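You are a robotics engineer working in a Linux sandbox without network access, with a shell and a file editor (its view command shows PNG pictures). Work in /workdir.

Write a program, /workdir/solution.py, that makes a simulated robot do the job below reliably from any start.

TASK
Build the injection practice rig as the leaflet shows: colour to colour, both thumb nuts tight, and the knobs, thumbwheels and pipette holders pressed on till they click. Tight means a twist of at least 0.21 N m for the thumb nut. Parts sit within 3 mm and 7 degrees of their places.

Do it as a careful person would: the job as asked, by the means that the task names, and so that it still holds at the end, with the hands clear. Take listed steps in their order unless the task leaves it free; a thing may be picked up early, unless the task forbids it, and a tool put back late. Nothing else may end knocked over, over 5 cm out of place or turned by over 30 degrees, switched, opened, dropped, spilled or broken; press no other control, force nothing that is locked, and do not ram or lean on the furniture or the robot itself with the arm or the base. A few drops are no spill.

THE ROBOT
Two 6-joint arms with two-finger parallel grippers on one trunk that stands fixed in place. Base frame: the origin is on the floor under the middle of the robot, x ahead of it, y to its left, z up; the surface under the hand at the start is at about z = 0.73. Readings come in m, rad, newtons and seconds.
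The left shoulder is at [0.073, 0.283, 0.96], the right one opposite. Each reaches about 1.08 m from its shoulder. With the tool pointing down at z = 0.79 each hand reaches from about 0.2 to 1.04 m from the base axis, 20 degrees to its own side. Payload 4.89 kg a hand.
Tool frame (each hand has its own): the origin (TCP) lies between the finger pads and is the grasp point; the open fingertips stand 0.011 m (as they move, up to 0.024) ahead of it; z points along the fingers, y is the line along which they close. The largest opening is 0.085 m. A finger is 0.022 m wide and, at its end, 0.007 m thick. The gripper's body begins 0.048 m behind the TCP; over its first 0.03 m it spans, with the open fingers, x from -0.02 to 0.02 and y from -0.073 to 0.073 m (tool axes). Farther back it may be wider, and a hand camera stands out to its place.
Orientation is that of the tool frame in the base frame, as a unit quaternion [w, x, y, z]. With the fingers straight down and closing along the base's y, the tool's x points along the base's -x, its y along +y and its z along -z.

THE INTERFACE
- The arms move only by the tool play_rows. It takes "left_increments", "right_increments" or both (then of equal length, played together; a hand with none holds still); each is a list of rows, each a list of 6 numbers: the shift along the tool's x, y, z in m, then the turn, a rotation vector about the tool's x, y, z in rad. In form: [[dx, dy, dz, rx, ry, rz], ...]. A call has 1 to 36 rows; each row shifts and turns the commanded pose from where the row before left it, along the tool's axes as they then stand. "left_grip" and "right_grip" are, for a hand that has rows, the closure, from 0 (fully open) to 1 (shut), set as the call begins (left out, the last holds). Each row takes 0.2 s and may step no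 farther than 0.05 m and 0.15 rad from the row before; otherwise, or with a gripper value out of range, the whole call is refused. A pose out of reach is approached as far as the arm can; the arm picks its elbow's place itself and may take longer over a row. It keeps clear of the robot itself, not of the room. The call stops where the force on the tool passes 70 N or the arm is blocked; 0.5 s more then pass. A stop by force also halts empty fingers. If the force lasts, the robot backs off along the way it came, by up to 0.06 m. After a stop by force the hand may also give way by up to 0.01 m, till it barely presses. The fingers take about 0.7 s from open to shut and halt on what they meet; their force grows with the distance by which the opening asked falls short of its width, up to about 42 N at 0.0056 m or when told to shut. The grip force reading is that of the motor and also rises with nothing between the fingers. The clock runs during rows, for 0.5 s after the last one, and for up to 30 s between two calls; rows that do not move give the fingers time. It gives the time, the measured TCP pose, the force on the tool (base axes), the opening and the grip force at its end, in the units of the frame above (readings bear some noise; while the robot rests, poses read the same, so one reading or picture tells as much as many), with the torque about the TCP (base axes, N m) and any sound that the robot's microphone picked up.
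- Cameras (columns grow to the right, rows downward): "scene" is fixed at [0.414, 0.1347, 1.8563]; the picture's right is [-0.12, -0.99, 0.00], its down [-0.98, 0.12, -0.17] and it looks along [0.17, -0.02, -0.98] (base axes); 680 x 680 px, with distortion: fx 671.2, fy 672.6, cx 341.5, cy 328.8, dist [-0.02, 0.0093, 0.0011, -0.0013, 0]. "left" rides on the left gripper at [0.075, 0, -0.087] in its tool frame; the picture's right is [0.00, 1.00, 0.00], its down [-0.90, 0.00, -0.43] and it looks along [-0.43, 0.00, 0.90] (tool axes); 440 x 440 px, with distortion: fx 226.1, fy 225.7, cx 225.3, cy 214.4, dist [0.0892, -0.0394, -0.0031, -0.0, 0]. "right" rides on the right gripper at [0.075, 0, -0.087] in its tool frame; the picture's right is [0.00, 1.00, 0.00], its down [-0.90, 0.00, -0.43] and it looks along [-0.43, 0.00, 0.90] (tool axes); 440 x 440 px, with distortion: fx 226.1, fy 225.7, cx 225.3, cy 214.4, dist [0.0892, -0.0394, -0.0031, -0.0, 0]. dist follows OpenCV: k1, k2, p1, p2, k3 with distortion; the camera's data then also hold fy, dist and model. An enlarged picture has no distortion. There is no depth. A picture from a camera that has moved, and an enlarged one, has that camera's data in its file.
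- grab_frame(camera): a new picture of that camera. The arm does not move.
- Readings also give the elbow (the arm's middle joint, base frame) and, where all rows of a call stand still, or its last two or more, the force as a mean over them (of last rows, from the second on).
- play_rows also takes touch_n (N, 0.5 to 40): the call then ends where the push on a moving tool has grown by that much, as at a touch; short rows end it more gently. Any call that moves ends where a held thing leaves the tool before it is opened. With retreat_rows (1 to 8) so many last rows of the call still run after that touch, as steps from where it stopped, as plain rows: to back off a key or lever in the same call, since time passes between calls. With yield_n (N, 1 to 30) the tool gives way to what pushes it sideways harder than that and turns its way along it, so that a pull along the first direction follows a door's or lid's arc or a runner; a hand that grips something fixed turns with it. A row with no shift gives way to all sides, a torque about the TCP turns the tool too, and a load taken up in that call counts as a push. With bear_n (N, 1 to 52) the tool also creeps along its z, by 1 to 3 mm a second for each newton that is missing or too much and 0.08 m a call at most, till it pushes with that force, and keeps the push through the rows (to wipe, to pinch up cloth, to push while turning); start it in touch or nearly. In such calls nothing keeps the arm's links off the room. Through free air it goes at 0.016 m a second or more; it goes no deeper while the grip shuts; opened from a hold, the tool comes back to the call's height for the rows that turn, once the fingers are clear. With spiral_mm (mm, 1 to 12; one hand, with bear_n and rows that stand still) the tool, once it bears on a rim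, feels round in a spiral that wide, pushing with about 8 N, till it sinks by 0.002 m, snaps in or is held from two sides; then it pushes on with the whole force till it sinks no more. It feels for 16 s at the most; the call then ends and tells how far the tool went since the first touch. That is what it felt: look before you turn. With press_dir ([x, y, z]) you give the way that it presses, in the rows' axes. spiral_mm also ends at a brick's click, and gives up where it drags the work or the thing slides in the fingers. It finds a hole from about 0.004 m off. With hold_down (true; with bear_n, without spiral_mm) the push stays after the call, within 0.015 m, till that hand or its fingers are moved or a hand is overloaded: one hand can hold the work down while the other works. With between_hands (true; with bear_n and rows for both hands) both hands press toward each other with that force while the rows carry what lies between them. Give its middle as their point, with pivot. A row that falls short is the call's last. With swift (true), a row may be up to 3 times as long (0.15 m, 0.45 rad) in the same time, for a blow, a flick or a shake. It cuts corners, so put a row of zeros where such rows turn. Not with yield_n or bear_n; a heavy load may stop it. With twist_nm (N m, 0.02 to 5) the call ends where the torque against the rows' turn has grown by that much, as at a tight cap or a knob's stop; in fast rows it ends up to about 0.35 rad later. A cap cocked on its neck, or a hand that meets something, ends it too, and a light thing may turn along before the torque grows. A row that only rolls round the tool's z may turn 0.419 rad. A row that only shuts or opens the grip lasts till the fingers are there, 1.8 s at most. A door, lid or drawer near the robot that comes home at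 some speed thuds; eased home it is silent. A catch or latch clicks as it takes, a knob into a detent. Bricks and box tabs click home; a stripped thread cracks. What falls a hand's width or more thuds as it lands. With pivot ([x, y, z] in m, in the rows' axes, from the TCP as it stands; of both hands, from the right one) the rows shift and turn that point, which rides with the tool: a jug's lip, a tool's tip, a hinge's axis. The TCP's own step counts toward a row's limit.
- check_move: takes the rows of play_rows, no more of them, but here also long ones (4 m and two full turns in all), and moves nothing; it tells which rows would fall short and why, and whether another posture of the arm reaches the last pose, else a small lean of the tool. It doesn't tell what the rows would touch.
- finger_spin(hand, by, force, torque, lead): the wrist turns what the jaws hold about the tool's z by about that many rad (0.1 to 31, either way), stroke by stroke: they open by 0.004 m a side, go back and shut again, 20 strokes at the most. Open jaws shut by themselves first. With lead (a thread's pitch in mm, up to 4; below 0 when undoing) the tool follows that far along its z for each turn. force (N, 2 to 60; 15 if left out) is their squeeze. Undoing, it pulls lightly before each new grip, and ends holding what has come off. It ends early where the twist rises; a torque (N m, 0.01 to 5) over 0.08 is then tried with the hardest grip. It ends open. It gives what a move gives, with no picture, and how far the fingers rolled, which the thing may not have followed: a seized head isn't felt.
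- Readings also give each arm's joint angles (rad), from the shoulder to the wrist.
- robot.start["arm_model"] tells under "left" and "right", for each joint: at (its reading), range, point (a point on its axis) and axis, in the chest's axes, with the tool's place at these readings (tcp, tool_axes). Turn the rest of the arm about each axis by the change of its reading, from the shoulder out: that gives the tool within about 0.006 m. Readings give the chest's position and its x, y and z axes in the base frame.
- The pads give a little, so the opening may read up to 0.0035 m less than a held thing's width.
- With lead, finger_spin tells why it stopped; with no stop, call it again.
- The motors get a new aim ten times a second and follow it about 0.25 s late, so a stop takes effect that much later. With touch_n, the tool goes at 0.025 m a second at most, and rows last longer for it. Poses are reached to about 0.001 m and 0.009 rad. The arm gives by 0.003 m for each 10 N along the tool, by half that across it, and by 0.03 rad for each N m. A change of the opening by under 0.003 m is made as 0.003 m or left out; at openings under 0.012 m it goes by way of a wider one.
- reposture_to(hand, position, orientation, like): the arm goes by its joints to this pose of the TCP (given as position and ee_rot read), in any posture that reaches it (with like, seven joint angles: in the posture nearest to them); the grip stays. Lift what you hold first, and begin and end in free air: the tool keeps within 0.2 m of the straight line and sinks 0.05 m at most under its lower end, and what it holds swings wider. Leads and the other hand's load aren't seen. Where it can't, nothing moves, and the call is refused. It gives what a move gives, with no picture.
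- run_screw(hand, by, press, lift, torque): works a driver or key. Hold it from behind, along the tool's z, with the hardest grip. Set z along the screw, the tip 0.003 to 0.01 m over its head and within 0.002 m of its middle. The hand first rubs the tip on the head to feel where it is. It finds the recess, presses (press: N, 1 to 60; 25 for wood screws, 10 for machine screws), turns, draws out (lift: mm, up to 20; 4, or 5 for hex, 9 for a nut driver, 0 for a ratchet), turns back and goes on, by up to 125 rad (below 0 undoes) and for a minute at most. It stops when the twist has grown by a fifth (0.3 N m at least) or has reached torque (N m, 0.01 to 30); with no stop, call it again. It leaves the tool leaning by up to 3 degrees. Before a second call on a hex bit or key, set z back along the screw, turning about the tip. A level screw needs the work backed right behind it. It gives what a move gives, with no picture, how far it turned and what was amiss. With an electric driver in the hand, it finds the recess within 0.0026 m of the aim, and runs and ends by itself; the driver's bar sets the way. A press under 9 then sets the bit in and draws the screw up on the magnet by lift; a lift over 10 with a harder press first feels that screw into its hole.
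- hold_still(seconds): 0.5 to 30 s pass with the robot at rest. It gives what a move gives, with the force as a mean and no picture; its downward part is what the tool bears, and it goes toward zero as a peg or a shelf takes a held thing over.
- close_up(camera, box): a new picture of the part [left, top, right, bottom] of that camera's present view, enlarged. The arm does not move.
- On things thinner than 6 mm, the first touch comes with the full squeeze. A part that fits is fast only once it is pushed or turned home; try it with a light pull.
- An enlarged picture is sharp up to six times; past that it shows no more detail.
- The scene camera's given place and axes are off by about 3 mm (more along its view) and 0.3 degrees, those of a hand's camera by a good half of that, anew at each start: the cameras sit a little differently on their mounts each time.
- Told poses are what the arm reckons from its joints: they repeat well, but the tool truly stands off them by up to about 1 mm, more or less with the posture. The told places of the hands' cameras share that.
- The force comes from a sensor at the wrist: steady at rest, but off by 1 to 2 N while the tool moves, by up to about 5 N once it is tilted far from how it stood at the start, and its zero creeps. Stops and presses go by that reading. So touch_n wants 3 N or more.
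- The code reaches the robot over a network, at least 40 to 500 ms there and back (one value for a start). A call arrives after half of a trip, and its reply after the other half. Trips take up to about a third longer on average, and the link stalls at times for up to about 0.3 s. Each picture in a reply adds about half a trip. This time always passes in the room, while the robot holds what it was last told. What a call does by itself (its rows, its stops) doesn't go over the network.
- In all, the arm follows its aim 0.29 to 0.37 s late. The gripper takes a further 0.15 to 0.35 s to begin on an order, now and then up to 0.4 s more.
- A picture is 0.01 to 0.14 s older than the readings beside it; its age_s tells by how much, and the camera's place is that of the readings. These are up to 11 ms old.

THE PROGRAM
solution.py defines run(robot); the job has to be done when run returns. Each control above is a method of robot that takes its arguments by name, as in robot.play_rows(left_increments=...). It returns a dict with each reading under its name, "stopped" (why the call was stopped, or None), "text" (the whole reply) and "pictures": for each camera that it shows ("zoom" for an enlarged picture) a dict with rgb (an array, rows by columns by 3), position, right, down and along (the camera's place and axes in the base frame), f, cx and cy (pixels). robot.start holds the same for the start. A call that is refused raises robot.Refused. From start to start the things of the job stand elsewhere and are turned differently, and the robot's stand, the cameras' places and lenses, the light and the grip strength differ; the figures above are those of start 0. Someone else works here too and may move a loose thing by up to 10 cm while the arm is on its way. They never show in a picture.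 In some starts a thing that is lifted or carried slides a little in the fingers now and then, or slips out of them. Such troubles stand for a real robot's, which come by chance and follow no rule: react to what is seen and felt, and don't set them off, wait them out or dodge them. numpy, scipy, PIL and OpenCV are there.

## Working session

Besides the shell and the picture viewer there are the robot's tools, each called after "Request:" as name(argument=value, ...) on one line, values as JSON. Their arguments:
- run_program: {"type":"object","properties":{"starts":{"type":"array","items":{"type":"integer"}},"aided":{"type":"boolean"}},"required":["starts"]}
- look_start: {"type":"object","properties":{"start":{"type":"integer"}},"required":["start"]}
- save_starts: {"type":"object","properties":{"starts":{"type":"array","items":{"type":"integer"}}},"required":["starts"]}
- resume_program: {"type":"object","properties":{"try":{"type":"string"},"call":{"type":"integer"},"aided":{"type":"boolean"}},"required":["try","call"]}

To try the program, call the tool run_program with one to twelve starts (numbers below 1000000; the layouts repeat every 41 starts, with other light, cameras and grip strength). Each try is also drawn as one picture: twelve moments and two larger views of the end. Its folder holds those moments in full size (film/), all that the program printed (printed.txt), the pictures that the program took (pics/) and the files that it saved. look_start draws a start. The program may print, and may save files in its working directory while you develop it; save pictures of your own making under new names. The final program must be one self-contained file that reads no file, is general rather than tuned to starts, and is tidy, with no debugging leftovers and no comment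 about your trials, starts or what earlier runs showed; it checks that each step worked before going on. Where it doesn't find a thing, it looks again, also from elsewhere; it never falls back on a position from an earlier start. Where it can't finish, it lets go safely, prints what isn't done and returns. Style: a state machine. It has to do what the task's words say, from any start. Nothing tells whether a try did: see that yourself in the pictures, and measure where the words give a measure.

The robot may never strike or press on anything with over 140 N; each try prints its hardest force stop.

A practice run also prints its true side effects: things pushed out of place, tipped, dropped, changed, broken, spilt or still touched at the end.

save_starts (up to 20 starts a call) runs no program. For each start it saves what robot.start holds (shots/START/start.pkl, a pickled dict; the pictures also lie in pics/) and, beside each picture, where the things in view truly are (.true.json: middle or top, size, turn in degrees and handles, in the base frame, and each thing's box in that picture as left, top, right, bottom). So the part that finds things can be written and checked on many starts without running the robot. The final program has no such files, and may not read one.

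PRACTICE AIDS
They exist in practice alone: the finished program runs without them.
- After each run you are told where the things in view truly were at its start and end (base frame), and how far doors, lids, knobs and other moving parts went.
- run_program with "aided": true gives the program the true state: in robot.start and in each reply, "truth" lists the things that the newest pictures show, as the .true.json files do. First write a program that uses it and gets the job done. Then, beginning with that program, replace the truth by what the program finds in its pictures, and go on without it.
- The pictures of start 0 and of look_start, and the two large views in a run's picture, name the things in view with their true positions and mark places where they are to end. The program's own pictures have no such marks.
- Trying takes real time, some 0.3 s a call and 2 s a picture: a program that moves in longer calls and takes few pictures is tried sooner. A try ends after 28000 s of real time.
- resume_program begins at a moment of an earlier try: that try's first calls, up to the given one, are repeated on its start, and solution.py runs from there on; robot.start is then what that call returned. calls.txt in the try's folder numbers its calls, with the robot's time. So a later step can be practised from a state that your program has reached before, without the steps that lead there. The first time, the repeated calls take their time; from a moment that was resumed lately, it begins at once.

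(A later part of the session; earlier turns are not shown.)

```bash
cd /workdir && cat src/50_room.py src/55_plan.py
```

```text
# ---------------------------------------------------------------- the room and the free space in it

LEFT_WALL, BACK_WALL = 0.822, 0.82
AMPLE = 0.03


class Thing:
    def __init__(self, kind, frame, lost=False):
        self.kind, self.frame, self.lost = kind, frame, lost
        self.seated = False

    @property
    def centre(self):
        return apply(self.frame, self.kind.shape.middle)

    def surroundings(self, margin):
        """Points round the thing, for framing a picture of it."""
        skin = self.kind.shape.skin
        return apply(self.frame, list(itertools.product(*zip(skin.min(0) - margin, skin.max(0) + margin))))


def square(middle, half):
    return np.asarray(middle) + half * np.array([(1, 1, 0), (1, -1, 0), (-1, 1, 0), (-1, -1, 0)])


class Room:
    """Where everything stands, and how near a pose of an arm comes to it."""

    def __init__(self, bench, leaflet):
        self.bench, self.leaflet = bench, leaflet
        self.things = []

    def others(self, *but):
        return [thing for thing in self.things if thing not in but and not thing.lost]

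    def known(self, *but):
        return [(thing.kind.shape, thing.frame) for thing in self.others(*but)]

    def is_taken(self, centre, *but):
        """Whether what is seen at this place is a known thing, or a drawing on the leaflet."""
        x, y, _ = apply(inv(self.leaflet), centre)
        return (x > 0.015 and abs(y) < 0.21) or any(norm(thing.centre - centre) < 0.007 for thing in self.others(*but))

    def to_fixtures(self, points):
        inside = apply(inv(self.bench), points)
        walls = min(LEFT_WALL - inside[:, 1].max(), BACK_WALL - inside[:, 0].max())
        return min(walls - 0.004, LEAFLET.shape.distance(apply(inv(self.leaflet), points)))

    def to_things(self, points, but=(), most=AMPLE, owner=None):
        """The least gap between points and the things; where it is small, also between the things and the points' owner."""
        least = most
        points = points[points[:, 2] < BENCH_Z + 0.13 + most]
        for thing in self.others(*but) if len(points) else ():
            shape = thing.kind.shape
            near = points[norm(points[:, :2] - thing.frame[:2, 3], axis=1) < shape.reach + most]
            gap = shape.distance(apply(inv(thing.frame), near)) if len(near) else most
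            if owner and 0 < gap < 0.015:
                gap = min(gap, owner[0].distance(apply(inv(owner[1]) @ thing.frame, shape.skin)))
            least = min(least, gap)
        return least

    def clearance(self, arm, tool, opening, but=(), load=None):
        """The least gap round an arm at this pose, up to AMPLE; below zero if it hits something or does not reach."""
        posture = arm.posture(tool)
        if posture is None:
            return -1.0
        joints = np.array([*posture[:3], tool[:3, 3] - TOOL_LENGTH * tool[:3, 2]])
        links = np.linspace(joints[:-1], joints[1:], 4).reshape(-1, 3)
        hand = hand_shape(round(opening / MM))
        skin, camera = apply(tool, hand.skin), apply(tool, CAMERA.skin)
        least = min(self.to_fixtures(links) - 0.055, links[:, 2].min() - BENCH_Z - 0.08,
                    8 * (skin[:, 2].min() - BENCH_Z - 0.0008), camera[:, 2].min() - BENCH_Z - 0.003)
        if least < 0:
            return least
        points = np.vstack([skin, camera] + ([] if load is None else [apply(tool, load)]))
        return min(least, self.to_fixtures(points), self.to_things(points, but, owner=(hand, tool)),
                   self.to_things(links, but, 0.1) - 0.07)

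    def free_arc(self, arm, place, opening, but):
        """The first and last roll of the widest free turn of an upright tool at a place."""
        rolls = np.linspace(-1, 1, 31) * (arm.roll_limit - 0.15)
        runs = itertools.groupby(rolls, lambda roll: self.clearance(arm, raised(arm.rolled(place, roll), 0.004), opening, but) > 0.007)
        arc = max((list(run) for is_free, run in runs if is_free), key=len, default=[])
        if len(arc) < 3:
            raise Trouble("there is no room to turn")
        return arc[0], arc[-1]

    def viewpoint(self, arm, target, distance, yaw, keep_yaw=0.3):
        """A free pose that points the tool at the target, as upright, as close and as near this yaw as can be."""
        choices = itertools.product(np.arange(-180, 180, 20) * DEG, np.arange(-45, 46, 7.5) * DEG, (0, 0.03, 0.06, 0.1))
        for turn, tilt, more in sorted(choices, key=lambda c: keep_yaw * abs(c[0]) + abs(c[1]) + 4 * c[2]):
            tool = tool_pose(target, yaw + turn, tilt) @ pose(z=-distance - more)
            if self.clearance(arm, tool, FULL_OPENING) > 0.02:
                return tool
        return None


class Route:
    """A free way for one arm from a pose to another. It may pass close to things only near its ends."""

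    def __init__(self, room, arm, start, goal, opening, but=(), load=None):
        self.arm, self.start, self.goal = arm, start, goal
        self.gap = functools.partial(room.clearance, arm, opening=opening, but=but, load=load)
        self.ends = [(end[:3, 3], np.clip(self.gap(end) - 0.004, -0.006, 0.014)) for end in (start, goal)]
        self.bench = room.bench

    def is_free(self, a, b, widening=0.15):
        return np.allclose(a, b) or all(
            self.gap(tool) >= min(0.014, *(gap + widening * norm(tool[:3, 3] - end) for end, gap in self.ends))
            for tool in self.arm.course(a, b, 0.025, 0.2))

    def corners(self):
        """Straight if it can be, else over the top and as low as can be, else by way of the open space before the shoulder."""
        start, goal = self.start, self.goal
        if self.is_free(start, goal):
            return [goal]
        for height in min(start[2, 3], goal[2, 3]) + np.array([0.03, 0.06, 0.09, 0.12, 0.16, 0.22, 0.3]):
            path = [start, *(raised(end, max(height - end[2, 3], 0)) for end in (start, goal)), goal]
            if all(self.is_free(path[i], path[i + 1]) for i in (1, 0, 2)):
                return [b for a, b in zip(path, path[1:]) if not np.allclose(a, b)]
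        path = self.way_out(start) + self.way_out(goal)[::-1]
        ahead, corners = [tool for a, b in zip(path, path[1:]) for tool in self.arm.course(a, b, 0.05, 1)], [start]
        while ahead:
            farthest = next((i for i in range(len(ahead) - 1, 0, -1) if self.is_free(corners[-1], ahead[i])), 0)
            corners, ahead = [*corners, ahead[farthest]], ahead[farthest + 1:]
        return corners[1:]

    def way_out(self, end):
        """Poses that lead, in small steps at first, from an end to the open space."""
        hub = np.array([0.55, 0.2 * self.arm.side, BENCH_Z + 0.22])
        steps = np.vstack([np.eye(5, dtype=int), -np.eye(5, dtype=int)])
        queue, seen = [(0, (0,) * 5, [end])], {(0,) * 5}
        while queue and len(seen) < 1200:
            _, cell, path = heapq.heappop(queue)
            posture = self.arm.posture(path[-1], 0)
            centre = self.arm.rolled(hub, 0.7 * posture[3] if posture else 0)
            if self.is_free(path[-1], centre, 0.05):
                return [*path, centre]
            for new in {tuple(step + cell) for step in steps} - seen:
                seen.add(new)
                tool = about(end[:3, 3], pose(yaw=0.15 * new[3])) @ end @ pitch(0.1 * new[4])
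                tool[:3, 3] += 0.02 * self.bench[:3, :3] @ new[:3]
                if self.is_free(path[-1], tool, 0.05):
                    heapq.heappush(queue, (norm(tool[:3, 3] - hub) - 2 * self.gap(tool), new, [*path, tool]))
        raise NoWay("there is no free way")


# ---------------------------------------------------------------- choosing how to take a part

HOVER = 0.05
TILTS = np.arange(-45, 66, 5) * DEG
QUARTERS = np.arange(4) * np.pi / 2


class Pinch:
    """Two opposite sides of a part, as a frame in it whose y runs from the one to the other and whose z is about up."""

    def __init__(self, kind, turn):
        self.frame = pose(*kind.shape.middle) @ turn
        self.half = norm(turn[:3, :3].T * kind.half, axis=1).round(5)
        self.width = 2 * self.half[1]
        self.touched = tuple((np.abs(turn[2, :3]) * kind.half[2] if kind.is_round else self.half).round(5))
        if kind.is_round and abs(turn[2, 1]) > 0.5:
            self.width = kind.shape.skin[:, 2].max() + 0.0007
            self.frame[2, 3] = self.width / 2
        self.is_upright = turn[2, 2] > 0.5
        self.deepest = kind.shape.middle[2] - kind.grip if self.is_upright else min(self.half[2] - 0.002, 0.01)

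    @classmethod
    def all_of(cls, kind, frame, step):
        """The pinches that a part offers as it lies; on a round one, so many degrees apart."""
        up = frame[2, :3]
        first = np.arctan2(up[1], up[0]) if kind.is_round else 0
        turns = [pose(yaw=first + yaw) for yaw in (np.arange(0, 360, step) * DEG if kind.is_round else QUARTERS)]
        turns += [pose(yaw=first) @ twist([0, 0, 0, roll, 0, 0]) for roll in QUARTERS[1::2]]
        turns = [turn @ pitch(quarter) for turn in turns for quarter in QUARTERS]
        return [cls(kind, turn) for turn in turns if up @ turn[:3, 2] > 0.55 and abs(up @ turn[:3, 1]) < 0.68]


@functools.lru_cache(maxsize=None)
def pinching_tool(width, touched, tilt, shift, depth):
    """The tool in a pinch's frame, with the fingertips' lower corner so deep; and how far the pads then reach over the part."""
    tool = DOWN @ pitch(tilt)
    corner = np.array([-0.011 * np.sign(tilt), 0, fingertip(width)])
    tool[:3, 3] = shift - apply(tool, corner * (min(0.7, 2 * abs(tilt)), 1, 1))[0], 0, -depth - apply(tool, corner)[2]
    face = apply(inv(tool), np.array(list(itertools.product(np.linspace(-1, 1, 13), [0], np.linspace(-1, 1, 5)))) * touched)
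    return tool, np.minimum(0.011 - np.abs(face[:, 0]), corner[2] - face[:, 2]).max()


class Grasp:
    """A way to take a part: the tool in its frame, the opening and the direction for coming in, and where it is to be put."""

    def __init__(self, arm, pinch, tool, skew, opening):
        self.arm, self.pinch, self.width, self.opening = arm, pinch, pinch.width, min(opening, FULL_OPENING)
        self.tool = pinch.frame @ about(tool[:3, 3] + fingertip(pinch.width) * tool[:3, 2], pose(yaw=skew)) @ tool
        self.held = inv(pinch.frame @ tool)
        self.way = self.spot = None

    def turn_in_part(self, angle):
        self.pinch.frame, self.tool = pose(yaw=angle) @ self.pinch.frame, pose(yaw=angle) @ self.tool
        self.held = self.held @ pose(yaw=-angle)

    def backed(self, frame, distance):
        return pose(*(distance * self.way)) @ frame @ self.tool


def crowding(gap):
    return 1 - min(gap, 0.008) / 0.008


class Planner:
    """Finds a grasp that brings a part straight to its seat, or else to a free spot where it lies better."""

    def __init__(self, room, arms, thing, seat=None, failed=()):
        self.room, self.arms, self.thing, self.kind, self.seat, self.failed = room, arms, thing, thing.kind, seat, failed
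        self.seat_costs = {}

    def way_in(self, grasp, frame):
        """How crowded it is round a grasp, and the direction from which the hand comes; None if it cannot get there."""
        tool = frame @ grasp.tool

        def gap(shift):
            return self.room.clearance(grasp.arm, pose(*shift) @ tool, grasp.opening, [self.thing])

        if gap(0 * UP) > 0.0005:
            steep = UP - tool[:3, 1] * tool[2, 1]
            for way in (steep / norm(steep), -tool[:3, 2]):
                least = min(gap(way * distance) for distance in (0.005, 0.025, HOVER))
                if least > 0.0005:
                    return crowding(least), way
        return None

    def ways_on(self, arm, held, opening):
        """The turns in which the held part can stand on its seat, each after its cost; best first."""
        kind, ways = self.kind, []
        first = yaw_of(self.seat) - tool_angles(self.seat @ inv(held))[0]
        for turn in first + np.arange(0, 360, 15) * DEG if kind.is_round else (0,):
            tool = raised(self.seat, kind.spare + 0.001) @ pose(yaw=turn) @ inv(held)
            gaps = (self.room.clearance(arm, raised(tool, height), opening, [self.thing]) for height in (0, 0.007, kind.depth + 0.03))
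            if next(gaps) > 0 and (gap := min(gaps)) > 0.001:
                ways.append((crowding(gap) + 0.1 * abs(arm.posture(tool)[3]), turn))
        return sorted(ways)

    def choices(self, frame, purpose, limit):
        """The grasps that cost less than the limit for a purpose, cheapest first, whether there is room for them or not."""
        kind, priced = self.kind, []
        skews = [0] if kind.is_round else np.array([0, -10, 10, -20, 20]) * DEG
        ways = [(25 * abs(shift) + 40 * rise + 3 * abs(skew) + 25 * (0.014 - room), shift, rise, skew, room)
                for shift in (0, -0.005, 0.005, -0.01, 0.01, -0.02, 0.02) for rise in (0, 0.003, 0.007, 0.013)
                for skew in skews for room in (0.014, 0.007)]
        is_cramped = self.room.to_fixtures(apply(frame, kind.shape.skin)) < 0.05
        for pinch, tilt in itertools.product(Pinch.all_of(kind, frame, 5 if is_cramped else 15), TILTS):
            hand = frame @ pinch.frame @ pitch(-tilt)
            price = 0.5 * lean_of(hand) + abs(hand[2, 1]) + 5 * abs(pinch.width - 2 * kind.half[:2].min())
            price += sum(apart(hand, tool) < 0.05 and norm(untwist(inv(hand @ DOWN) @ tool)[3:]) < 0.4 for tool in self.failed)
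            if lean_of(hand) > 66 * DEG or price > limit or purpose(pinch, tilt, 0, 0) == np.inf:
                continue
            for cost, shift, rise, skew, room in ways:
                tool, bite = pinching_tool(pinch.width, pinch.touched, tilt, shift, pinch.deepest - rise)
                span = pinch.width / np.cos(skew) + 0.022 * abs(np.tan(skew))
                cost += price + purpose(pinch, tilt, shift, skew) + 80 * max(0.008 - bite, 0)
                if bite > 0.003 and span + 0.006 < FULL_OPENING and cost < limit:
                    priced += [(cost + 0.2 * i, arm, pinch, tool, skew, span + room) for i, arm in enumerate(self.arms)]
        return sorted(priced, key=lambda choice: choice[0])

    def grasps(self, frame, purpose, sequel, limit):
        """The grasps for which there is room, about best first; sequel gives the cost of what follows."""
        ready = []
        for number, (cost, *choice) in enumerate(self.choices(frame, purpose, limit)):
            while ready and ready[0][0] < cost + 0.3:
                yield heapq.heappop(ready)[2]
            grasp = Grasp(*choice)
            posture = grasp.arm.posture(frame @ grasp.tool)
            found = posture and sequel(grasp) < np.inf and self.way_in(grasp, frame)
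            if found and hand_shape(round(grasp.width / MM) + 4).distance(apply(grasp.held, self.kind.shape.skin)) > 0:
                grasp.way = found[1]
                heapq.heappush(ready, (cost + found[0] + sequel(grasp) + 0.05 * abs(posture[3]), number, grasp))
        yield from (grasp for _, _, grasp in sorted(ready))

    def direct(self, frame, limit=1.3):
        """A grasp with which the part can go straight onto its seat."""
        costs = self.seat_costs

        def purpose(pinch, tilt, shift, skew):
            suits = pinch.is_upright and abs(tilt) <= self.kind.slant and not skew and not (shift and self.kind is NUT)
            off_centre = abs(shift * pinch.frame[0, 0] - self.kind.button[0]) if self.kind.button and not self.kind.is_round else 0
            return abs(tilt) + 50 * off_centre if suits else np.inf

        def sequel(grasp):
            key = grasp.arm, *grasp.held[:3, 2 * self.kind.is_round:].round(5).ravel()
            if key not in costs:
                ways = [(0, 0)] if self.seat is None else self.ways_on(grasp.arm, grasp.held, grasp.width + 0.008)
                costs[key] = ways[0][0] if ways else np.inf
            return costs[key]

        return next(self.grasps(frame, purpose, sequel, limit), None)

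    def lie(self, grasp, is_turning):
        """The part as it would lie on the bench's origin after this grasp: as it was, or rolled by a quarter turn."""
        turn = grasp.pinch.frame
        if is_turning:
            turn = turn @ pitch(-np.sign(turn[:3, 0] @ grasp.tool[:3, 2]) * np.pi / 2)
        lie = upended(self.kind.up if turn[2, 2] > 0.5 else turn[:3, 2]) @ pose(*-self.kind.shape.middle)
        return raised(lie, BENCH_Z - apply(lie, self.kind.shape.skin)[:, 2].min())

    def shifting(self, frame, is_turning, limit=3):
        """Grasps that can put the part down elsewhere: as it lies, or rolled by a quarter turn towards upright."""
        def purpose(pinch, tilt, *_):
            if not is_turning:
                return 0.5 * abs(tilt) + 0.5 * (1 - pinch.frame[2, 2]) - 0.5 * (1 - round(frame[2, 2]))
            after, rise = tilt - np.sign(tilt) * np.pi / 2, -np.sign(tilt) * pinch.frame[2, 0] - pinch.frame[2, 2]
            if rise > 0.5 and TILTS[0] - 0.01 < after < TILTS[-1] + 0.01:
                return 2 * abs(max(tilt, after) - 55 * DEG) + 0.15 * pinch.half[0] / pinch.half[2] - 0.5 * abs(tilt)
            return np.inf

        def sequel(grasp):
            hand = apply(self.lie(grasp, is_turning) @ inv(grasp.held), hand_shape(round(grasp.width / MM)).skin)
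            return 0 if hand[:, 2].min() > BENCH_Z + 0.0015 else np.inf

        return self.grasps(frame, purpose, sequel, limit)

    def is_handy(self, frame):
        """Whether the next move would be an easy one for a part that lay so."""
        if frame[2, 2] > 0.5:
            slacks = (pose(0.008, 0, 0, 0.1), pose(-0.004, 0.007), pose(-0.004, -0.007, 0, -0.1))
            return all(self.direct(about(frame[:3, 3], slack) @ frame, 0.8) for slack in slacks)
        return next(self.shifting(frame, True, 1.3), None) is not None

    def free_spot(self, grasp, is_turning=False):
        """A clear place on the bench, roomy and near, where this grasp can put the part and the next one can take it."""
        room, lie, now = self.room, self.lie(grasp, is_turning), self.thing.frame @ inv(grasp.held)
        size = norm(apply(lie, self.kind.shape.skin)[:, :2], axis=1).max()
        wanted = size + (0.03 if lie[2, 2] > 0.5 and not is_turning else 0.08)
        places = []
        for x, y in itertools.product(np.arange(0.08, 0.5, 0.03), np.arange(0.04, 0.66, 0.03)):
            place = apply(room.bench, [(x, y, 0.002)])
            gap = min(room.to_things(place, [self.thing], wanted), room.to_fixtures(place), x - 0.02)
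            if gap > min(size, 0.045) + 0.01:
                places.append((norm(place[0, :2] - now[:2, 3]) - 20 * gap, *place[0, :2]))
        facing = tool_angles(now)[0] - tool_angles(lie @ inv(grasp.held))[0]
        skin = apply(grasp.held, self.kind.shape.skin)

        def has_room(spot):
            tools = (raised(spot @ inv(grasp.held), height) for height in (0, HOVER))
            return all(room.clearance(grasp.arm, tool, grasp.width + 0.012, [self.thing], skin) > 0.005 for tool in tools)

        def spots(left):
            while left:
                _, x, y = min(left)
                yield from (pose(x, y, 0, facing + turn * DEG) @ lie for turn in (0, 45, -45, 90, -90, 180))
                left = [place for place in left if np.hypot(place[1] - x, place[2] - y) > 0.07]

        return next(filter(self.is_handy, itertools.islice(filter(has_room, spots(places)), 48)), None)

    def relay(self):
        """A grasp and a spot that leave the part nearer to upright, or at least easier to take."""
        frame = self.thing.frame
        for is_turning in (True, False) if frame[2, 2] < 0.7 else (False,):
            for grasp in itertools.islice(self.shifting(frame, is_turning), 0, 24, 4):
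                grasp.spot = self.free_spot(grasp, is_turning)
                if grasp.spot is not None:
                    return grasp
        return None

    def drag(self):
        """For a part that no grasp gets at: an arm, its pose with the shut fingertips on the part, and a free way to draw it."""
        room, thing, shape = self.room, self.thing, self.kind.shape
        skin = apply(raised(thing.frame, 0.002), shape.skin)
        top = np.array([*thing.centre[:2], apply(thing.frame, shape.hulls[0])[:, 2].max()])

        def gap(way):
            return min(room.to_things(skin + way, [thing]), room.to_fixtures(skin + way))

        def is_free(arm, tool, *shifts):
            return all(room.clearance(arm, pose(*shift) @ tool, 0, [thing]) > 0.003 for shift in shifts)

        points = top + np.array([(0, 0, 0), *around(0.55 * self.kind.half[:2].min(), 0, 4)])
        hands = ((arm, tool_pose(point, yaw, tilt) @ pose(0.011 * np.sign(tilt), 0, -fingertip(0))) for tilt in sorted(TILTS, key=abs)
                 for point in points for yaw in np.arange(0, 360, 10) * DEG for arm in self.arms)
        hands = list(itertools.islice((hand for hand in hands if is_free(*hand, 0 * UP, 0.025 * UP)), 40))
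        ways = np.vstack([around(length, 0, 24) for length in (0.03, 0.06, 0.1, 0.14)])
        ways = ways[apply(inv(room.bench), top + ways)[:, 0] > 0.06]
        for way in sorted(ways, key=lambda way: 0.3 * way[0] - gap(way)):
            path = np.linspace(0 * way, way, 9)[1:]
            for arm, tool in hands if min(map(gap, path)) > min(gap(0 * way), 0.002) - 0.001 else ():
                if is_free(arm, tool, *path, way + 0.025 * UP):
                    return arm, tool, way
        return None
```

```bash
cd /workdir && sed -n 1,330p src/60_job.py
```

```text
# ---------------------------------------------------------------- the job

class Step:
    """One part of the leaflet: its kind, the step that it stands on (None for the base) and its place on that."""

    def __init__(self, kind, side, support, x, y, z, yaw=0.0):
        self.kind, self.side, self.support = kind, side, support
        self.place = pose(x * MM, y * MM, z * MM, yaw)
        self.name = kind.name + (f" on the {side} side" if side else "")
        self.needs_fastening = kind is NUT or bool(kind.button)
        self.thing, self.is_fast = None, False
        self.tries, self.failed = collections.Counter(), []

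    @property
    def is_done(self):
        return self.thing is not None and self.thing.seated


def leaflet_steps():
    insert = Step(INSERT, None, None, 0, 30, 19)
    rows = []
    for colour, s in SIDES.items():
        outward = 0 if s > 0 else np.pi
        coarse = Step(COARSE[colour], colour, None, 131 * s, 13, 29)
        gold = Step(GOLD, colour, None, 119 * s, 30, 69, outward)
        barrel = Step(BARREL[colour], colour, None, 70 * s, -42, 15.5)
        rows.append([Step(RISER, colour, None, 130 * s, 30, 15, outward), coarse,
                     Step(FINE, colour, None, 130 * s, 30, 51, outward), gold,
                     Step(NUT, colour, None, 140 * s, 30, 81), Step(KNOB, colour, coarse, 9 * s, -19, 22),
                     Step(HOLDER[colour], colour, gold, -33, 0, 12, np.pi), barrel,
                     Step(WHEEL, colour, barrel, 0, 0, 46)])
    return [insert, Step(DISH, None, insert, 0, 0, 10), *itertools.chain(*zip(*rows))]


NUT_TWIST = 0.21
CLICK_FORCE = 50


class Job:
    """The state machine. Each state is a method that does one thing, checks it, and returns the next state."""

    def __init__(self, robot):
        self.robot = robot
        self.arms = [Arm(robot, "right"), Arm(robot, "left")]
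        self.steps = leaflet_steps()
        self.arm, self.step = self.arms[0], self.steps[0]
        self.room = self.base = self.thing = self.grasp = self.held = None
        self.turn, self.inspections = 0.0, 0
        self.state = self.look_round

    def run(self):
        while self.state:
            try:
                self.state = self.state()
            except (Trouble, self.robot.Refused) as trouble:
                print(f"{self.step.name}: {trouble}")
                self.trace('TROUBLE', why=trouble)
                if self.held is not None:
                    self.thing.frame = self.arm.tool @ self.held
                    if isinstance(trouble, Dropped):
                        self.held, self.thing.lost = None, True
                self.state = self.give_up if self.tried("trouble") > 14 else self.regroup

    # ------------------------------------------------------------ helpers

    def tried(self, what):
        """Counts one more try at something within this step."""
        self.step.tries[what] += 1
        return self.step.tries[what]

    def use(self, arm):
        """Makes this the working arm, with the other one out of its way."""
        for other in self.arms:
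            if other is not arm and norm(other.tool[:3, 3] - other.rest[:3, 3]) > 0.02:
                self.arm = other
                self.travel(other.rest)
        self.arm = arm
        self.arms = sorted(self.arms, key=lambda other: other is not arm)

    def load(self):
        """Points of the held part in the tool frame, with room for it to sag."""
        skin = apply(self.held, self.thing.kind.shape.skin)
        return np.vstack([skin, skin - 0.007 * self.arm.tool[2, :3]])

    def travel(self, goal, opening=None, lift=()):
        """Goes by a free way, after a slow lift if one is given."""
        arm = self.arm
        but, load = ((), None) if self.held is None else ([self.thing], self.load())
        if opening is not None and opening < arm.opening and self.room.clearance(arm, goal, arm.opening) < 0.01:
            arm.grip(opening)
        corners = Route(self.room, arm, [arm.tool, *lift][-1], goal, max(opening or 0, arm.opening), but, load).corners()
        arm.move(*lift, *corners, opening=opening, first_step=0.015 if lift else 0.048)
        if self.held is not None and arm.opening < self.grasp.width - 0.0035:
            raise Dropped("the fingers are empty")

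    def view_from(self, target, distance, yaw, keep_yaw=0.3):
        """Brings a hand's camera over a target; tells whether one can get there."""
        for arm in self.arms:
            tool = self.room.viewpoint(arm, target, distance, yaw, keep_yaw)
            if tool is not None:
                with contextlib.suppress(NoWay):
                    self.use(arm)
                    self.travel(tool, FULL_OPENING)
                    return True
        return False

    def seat(self, step):
        support = step.support
        if support is None:
            return self.base.frame @ step.place
        return (support.thing.frame if support.is_done else self.seat(support)) @ step.place

    def planner(self, thing):
        seat = self.seat(self.step) if thing is self.step.thing else None
        return Planner(self.room, self.arms, thing, seat, self.step.failed)

    def height_on_seat(self, step):
        """How far a part is from home, if it is in line with its seat."""
        off = inv(self.seat(step)) @ step.thing.frame
        in_line = norm(off[:2, 3]) < 0.0028 and lean_of(off) < 5 * DEG and (step.kind.is_round or abs(yaw_of(off)) < 5 * DEG)
        return off[2, 3] if in_line else np.inf

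    def level_seat(self):
        """This step's seat with its height taken from the bench: pictures tell heights less well than the arm does."""
        seat = self.seat(self.step)
        return pose(*seat[:2, 3], BENCH_Z + (inv(self.base.frame) @ seat)[2, 3], yaw_of(seat))

    def home(self):
        """The tool's pose that puts the held part on its seat."""
        return self.level_seat() @ pose(yaw=self.turn) @ inv(self.held)

    def short(self):
        """How far the held part has yet to be lowered."""
        return (self.arm.tool @ self.held - self.level_seat())[2, 3] - self.step.kind.spare

    def shift_base(self, frame):
        change = frame @ inv(self.base.frame)
        for thing in self.room.things:
            if thing.seated or thing is self.base:
                thing.frame = change @ thing.frame

    def let_go(self):
        """Opens the fingers and takes them out of the way."""
        arm, grasp = self.arm, self.grasp
        self.held = None
        arm.grip(grasp.width + (0.008 if grasp.spot is None else 0.012))
        arm.move(raised(arm.tool, HOVER), first_step=0.02)

    # ------------------------------------------------------------ states: taking stock

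    def look_round(self):
        """Finds the bench, and with it the walls, and the leaflet, before anything moves."""
        size = len(self.robot.start["pictures"]["scene"]["rgb"])
        views = [View(self.robot.close_up(camera="scene", box=[0, 0, size, size])["pictures"]["zoom"])]
        views += [arm.look() for arm in self.arms]
        bench = find_bench(views)
        self.room = Room(bench, find_leaflet(views, bench))
        return self.survey

    def survey(self):
        """Looks over the whole bench, sets the hands' cameras right by the base, and gives each step its part."""
        room, views = self.room, []
        for arm in sorted(self.arms, key=lambda a: a.side):
            self.use(arm)
            for x, y in itertools.product((0.18, 0.54), [0.36 + 0.22 * arm.side]):
                self.view_from(apply(room.bench, [x, y, 0]), 0.33, np.pi)
                for dx, dy in itertools.product((-0.09, 0.09), (-0.11, 0.11)):
                    views.append(self.arm.look_at(apply(room.bench, square((x + dx, y + dy, 0.01), 0.13))))
        bench = Survey(views, apply(room.bench, [0.36, 0.36, 0]), 0.46)
        self.base = Thing(BASE, bench.best(BASE))
        room.things = [self.base]
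        for arm in self.arms:
            self.use(arm)
            close = [self.arm.look_at(self.base.surroundings(0)) for yaw in (110, 180, 250)
                     if self.view_from(self.base.centre, 0.22, yaw * DEG, 3) and self.arm is arm]
            self.base.frame = calibrate(arm, close, BASE.shape, self.base.frame)
            views += close
        room.leaflet = fit(views, LEAFLET.shape, room.leaflet, (5, 8, 0.1, 0.01, 0.01, 1), (8, 5, 3, 2))
        bench = Survey(views, bench.middle, bench.half)
        rack = Thing(RACK, bench.best(RACK, room.known()))
        room.things += [rack, *(Thing(kind, find_racked(views, kind, rack.frame)) for kind in HOLDER.values())]
        wanted = collections.Counter(step.kind for step in self.steps if step.kind not in HOLDER.values())
        found = [(match, kind) for kind, count in wanted.items() for match in bench.matches(kind, count + 11, room.known())]
        for match, kind in sorted(found, key=lambda f: -f[0].merit):
            skin = apply(match.frame, kind.shape.skin)
            if wanted[kind] and match.merit > 0.45 and min(room.to_things(0.7 * skin + 0.3 * match.centre), room.to_fixtures(skin)) > 0:
                wanted[kind] -= 1
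                room.things.append(Thing(kind, match.frame))
        room.things += [Thing(kind, pose(*bench.middle), lost=True) for kind in wanted.elements()]
        spare = list(room.things)
        for step in self.steps:
            step.thing = min((t for t in spare if t.kind is step.kind), key=lambda t: SIDES.get(step.side, 0) * t.frame[1, 3])
            spare.remove(step.thing)
        self.trace('survey', found=found, missing=[k.name for k in +wanted])
        return self.next_step

    def next_step(self):
        left = [step for step in self.steps if not step.is_done]
        if not left:
            return self.inspect
        self.step = left[0]
        self.thing = next((step.thing for step in left if step.thing.lost), self.step.thing)
        if self.tried("step") > 24:
            return self.give_up
        return self.search if self.thing.lost else self.plan

    def search(self):
        """Seeks a part that is not where it was: round that place, and then patch by patch over the bench, twice."""
        room, thing, kind = self.room, self.thing, self.thing.kind
        last = np.array([*thing.centre[:2], BENCH_Z])
        patches = apply(room.bench, list(itertools.product(np.arange(0.1, 0.71, 0.2), np.arange(-0.3, 0.71, 0.2), [0])))
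        patches = sorted((p for p in patches if apply(inv(room.leaflet), p)[0] < 0.03 or room.to_fixtures(p[None]) > 0.05),
                         key=lambda p: norm(p - last))
        for yaw, middle in itertools.product(tool_angles(self.arm.tool)[0] + np.array([0, 2]), [last, *patches]):
            views = [self.arm.look_at(square(middle + 0.02 * UP, 0.125)) for aim in ((0.06, 0, 0), (-0.1, 0.12, 0), (-0.1, -0.12, 0))
                     if self.view_from(middle + apply(pose(yaw=yaw), aim), 0.22, yaw)]
            matches = find_anyhow(views, kind, middle, 0.125, room.known()) if views else []
            self.trace('search', views=views, found=matches)
            for _ in range(3):
                matches = [match for match in matches if match.merit > 0.42 and not room.is_taken(match.centre)]
                if matches and self.examine(matches[0].frame):
                    return self.next_step
                matches = [match for match in matches if norm(match.centre - matches[0].centre) > 0.025 and match.merit > 0.55]
        return self.give_up

    def examine(self, guess):
        """Looks closely, from three sides, at where the part may be; tells whether it is there."""
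        thing, kind, known = self.thing, self.thing.kind, self.room.known(self.thing)
        centre, yaw = apply(guess, kind.shape.middle), tool_angles(self.arm.tool)[0]
        extent = min(norm(kind.shape.skin - kind.shape.middle, axis=1).max(), 0.05) + 0.018
        views = [self.arm.look_at(square(centre, extent)) for turn in (0, 110, -110) if self.view_from(centre, 0.08, yaw + turn * DEG, 1)]
        matches = find_anyhow(views, kind, centre, 0.02, known, [guess]) if views else []
        matches = [match for match in matches if not self.room.is_taken(match.centre, thing)]
        thing.lost = not matches or matches[0].merit < 0.58 or matches[0].extent < 40
        if not thing.lost:
            thing.frame = settled(views, kind, matches[0], known)
        self.trace('examine', views=views, found=matches, blockers=known, lie=thing.frame)
        return not thing.lost

    # ------------------------------------------------------------ states: fetching a part

    def plan(self):
        """Chooses how to take the part, or else a neighbour that is in the way."""
        step, thing = self.step, self.thing
        height = self.height_on_seat(step)
        if height < 0.0025 and (step.is_fast or step.tries["press"] > 1 or not step.needs_fastening):
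            return self.accept
        if step.kind.button and height < step.kind.spare + 0.002 and self.tried("press") < 3:
            return self.press
        planner = self.planner(thing)
        self.grasp = planner.direct(thing.frame) or planner.relay()
        skin = np.vstack([apply(frame, thing.kind.shape.skin) for frame in (thing.frame, self.seat(step))])
        gaps = {s.thing: s.kind.shape.distance(apply(inv(s.thing.frame), skin)) for s in self.steps
                if not (s.is_done or s.thing.lost or s is step)}
        for other in sorted(gaps, key=gaps.get):
            if self.grasp is None and gaps[other] < 0.03:
                self.thing, self.grasp = other, self.planner(other).relay()
        self.trace('plan')
        if self.grasp:
            return self.approach
        return self.drag if self.tried("drag") < 7 else self.give_up

    def drag(self):
        """Draws the part out of a tight place with the fingertips."""
        thing = self.thing = self.step.thing
        found = self.planner(thing).drag()
        self.trace('drag', way=found and found[2], ang=found and np.array(tool_angles(found[1])) / DEG)
        if found:
            arm, tool, way = found
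            self.use(arm)
            self.travel(raised(tool, 0.025), 0)
            arm.feel(0.031, 4)
            start = arm.tool
            arm.bear(6, [start] * 2 + arm.course(start, pose(*way) @ start, 0.006))
            self.trace('dragged', shift=untwist(inv(tool) @ start), force=arm.force)
            thing.frame = pose(*(arm.tool - start)[:2, 3]) @ thing.frame
            arm.move(raised(arm.tool, 0.03), first_step=0.015)
        self.examine(thing.frame)
        return self.next_step

    def approach(self):
        """Goes over the part and looks whether it still lies there."""
        thing, grasp, kind = self.thing, self.grasp, self.thing.kind
        self.use(grasp.arm)
        self.step.failed.append(thing.frame @ grasp.tool)
        self.travel(grasp.backed(thing.frame, HOVER), grasp.opening)
        self.step.failed.pop()
        views = [self.arm.look_at(thing.surroundings(0.012))]
        matches = find_near(views, kind, thing.frame, 0.02, self.room.known(thing))
        self.trace('approach', views=views, found=matches, blockers=self.room.known(thing))
        if matches[0].merit < 0.55:
            thing.lost = matches[0].merit < 0.3 or not self.examine(matches[0].frame)
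            if thing.lost or self.tried("doubt") % 2:
                return self.next_step
            matches[0].frame = thing.frame
        frame = matches[0].frame
        if kind.is_round:
            turn = yaw_of(inv(frame) @ thing.frame)
            grasp.turn_in_part(wrap(6 * turn) / 6)
            frame = frame @ pose(yaw=turn - wrap(6 * turn) / 6)
        thing.frame = frame
        off = untwist(inv(self.arm.tool) @ grasp.backed(frame, HOVER))
        is_as_planned = norm(off[:3]) < 0.008 and norm(off[3:]) < 0.2 and self.planner(thing).way_in(grasp, frame)
        return self.take if is_as_planned else self.next_step

    def take(self):
        arm, grasp, thing = self.arm, self.grasp, self.thing
        tool = thing.frame @ grasp.tool
        self.step.failed.append(tool)
        tips = apply(tool, hand_shape(round(grasp.opening / MM)).skin) @ grasp.way
        clear = min((apply(thing.frame, thing.kind.shape.hulls[0]) @ grasp.way).max() - tips.min() + 0.004, HOVER)
        arm.move(grasp.backed(thing.frame, clear))
        left = arm.feel((arm.tool[:3, 3] - tool[:3, 3]) @ grasp.way, 6, way=grasp.way)
        if left < 0.003:
            arm.grip(grasp.width - 0.0045 if thing.kind is DISH else 0)
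        self.trace('gripped', left=left * 1000)
        if abs(arm.opening - grasp.width) > 0.003:
            thing.lost = True
            arm.grip(grasp.opening)
            arm.move(grasp.backed(thing.frame, HOVER), first_step=0.02)
            return self.search
        self.step.failed.pop()
        self.held = inv(twist(untwist(inv(tool) @ arm.tool) * (1, 0, 1, 0, 1, 0))) @ grasp.held
        self.step.is_fast, self.step.tries["press"] = False, 0
        if grasp.spot is not None:
            return self.set_down
        return self.screw if thing.kind is NUT and self.height_on_seat(self.step) < NUT.depth else self.carry
```

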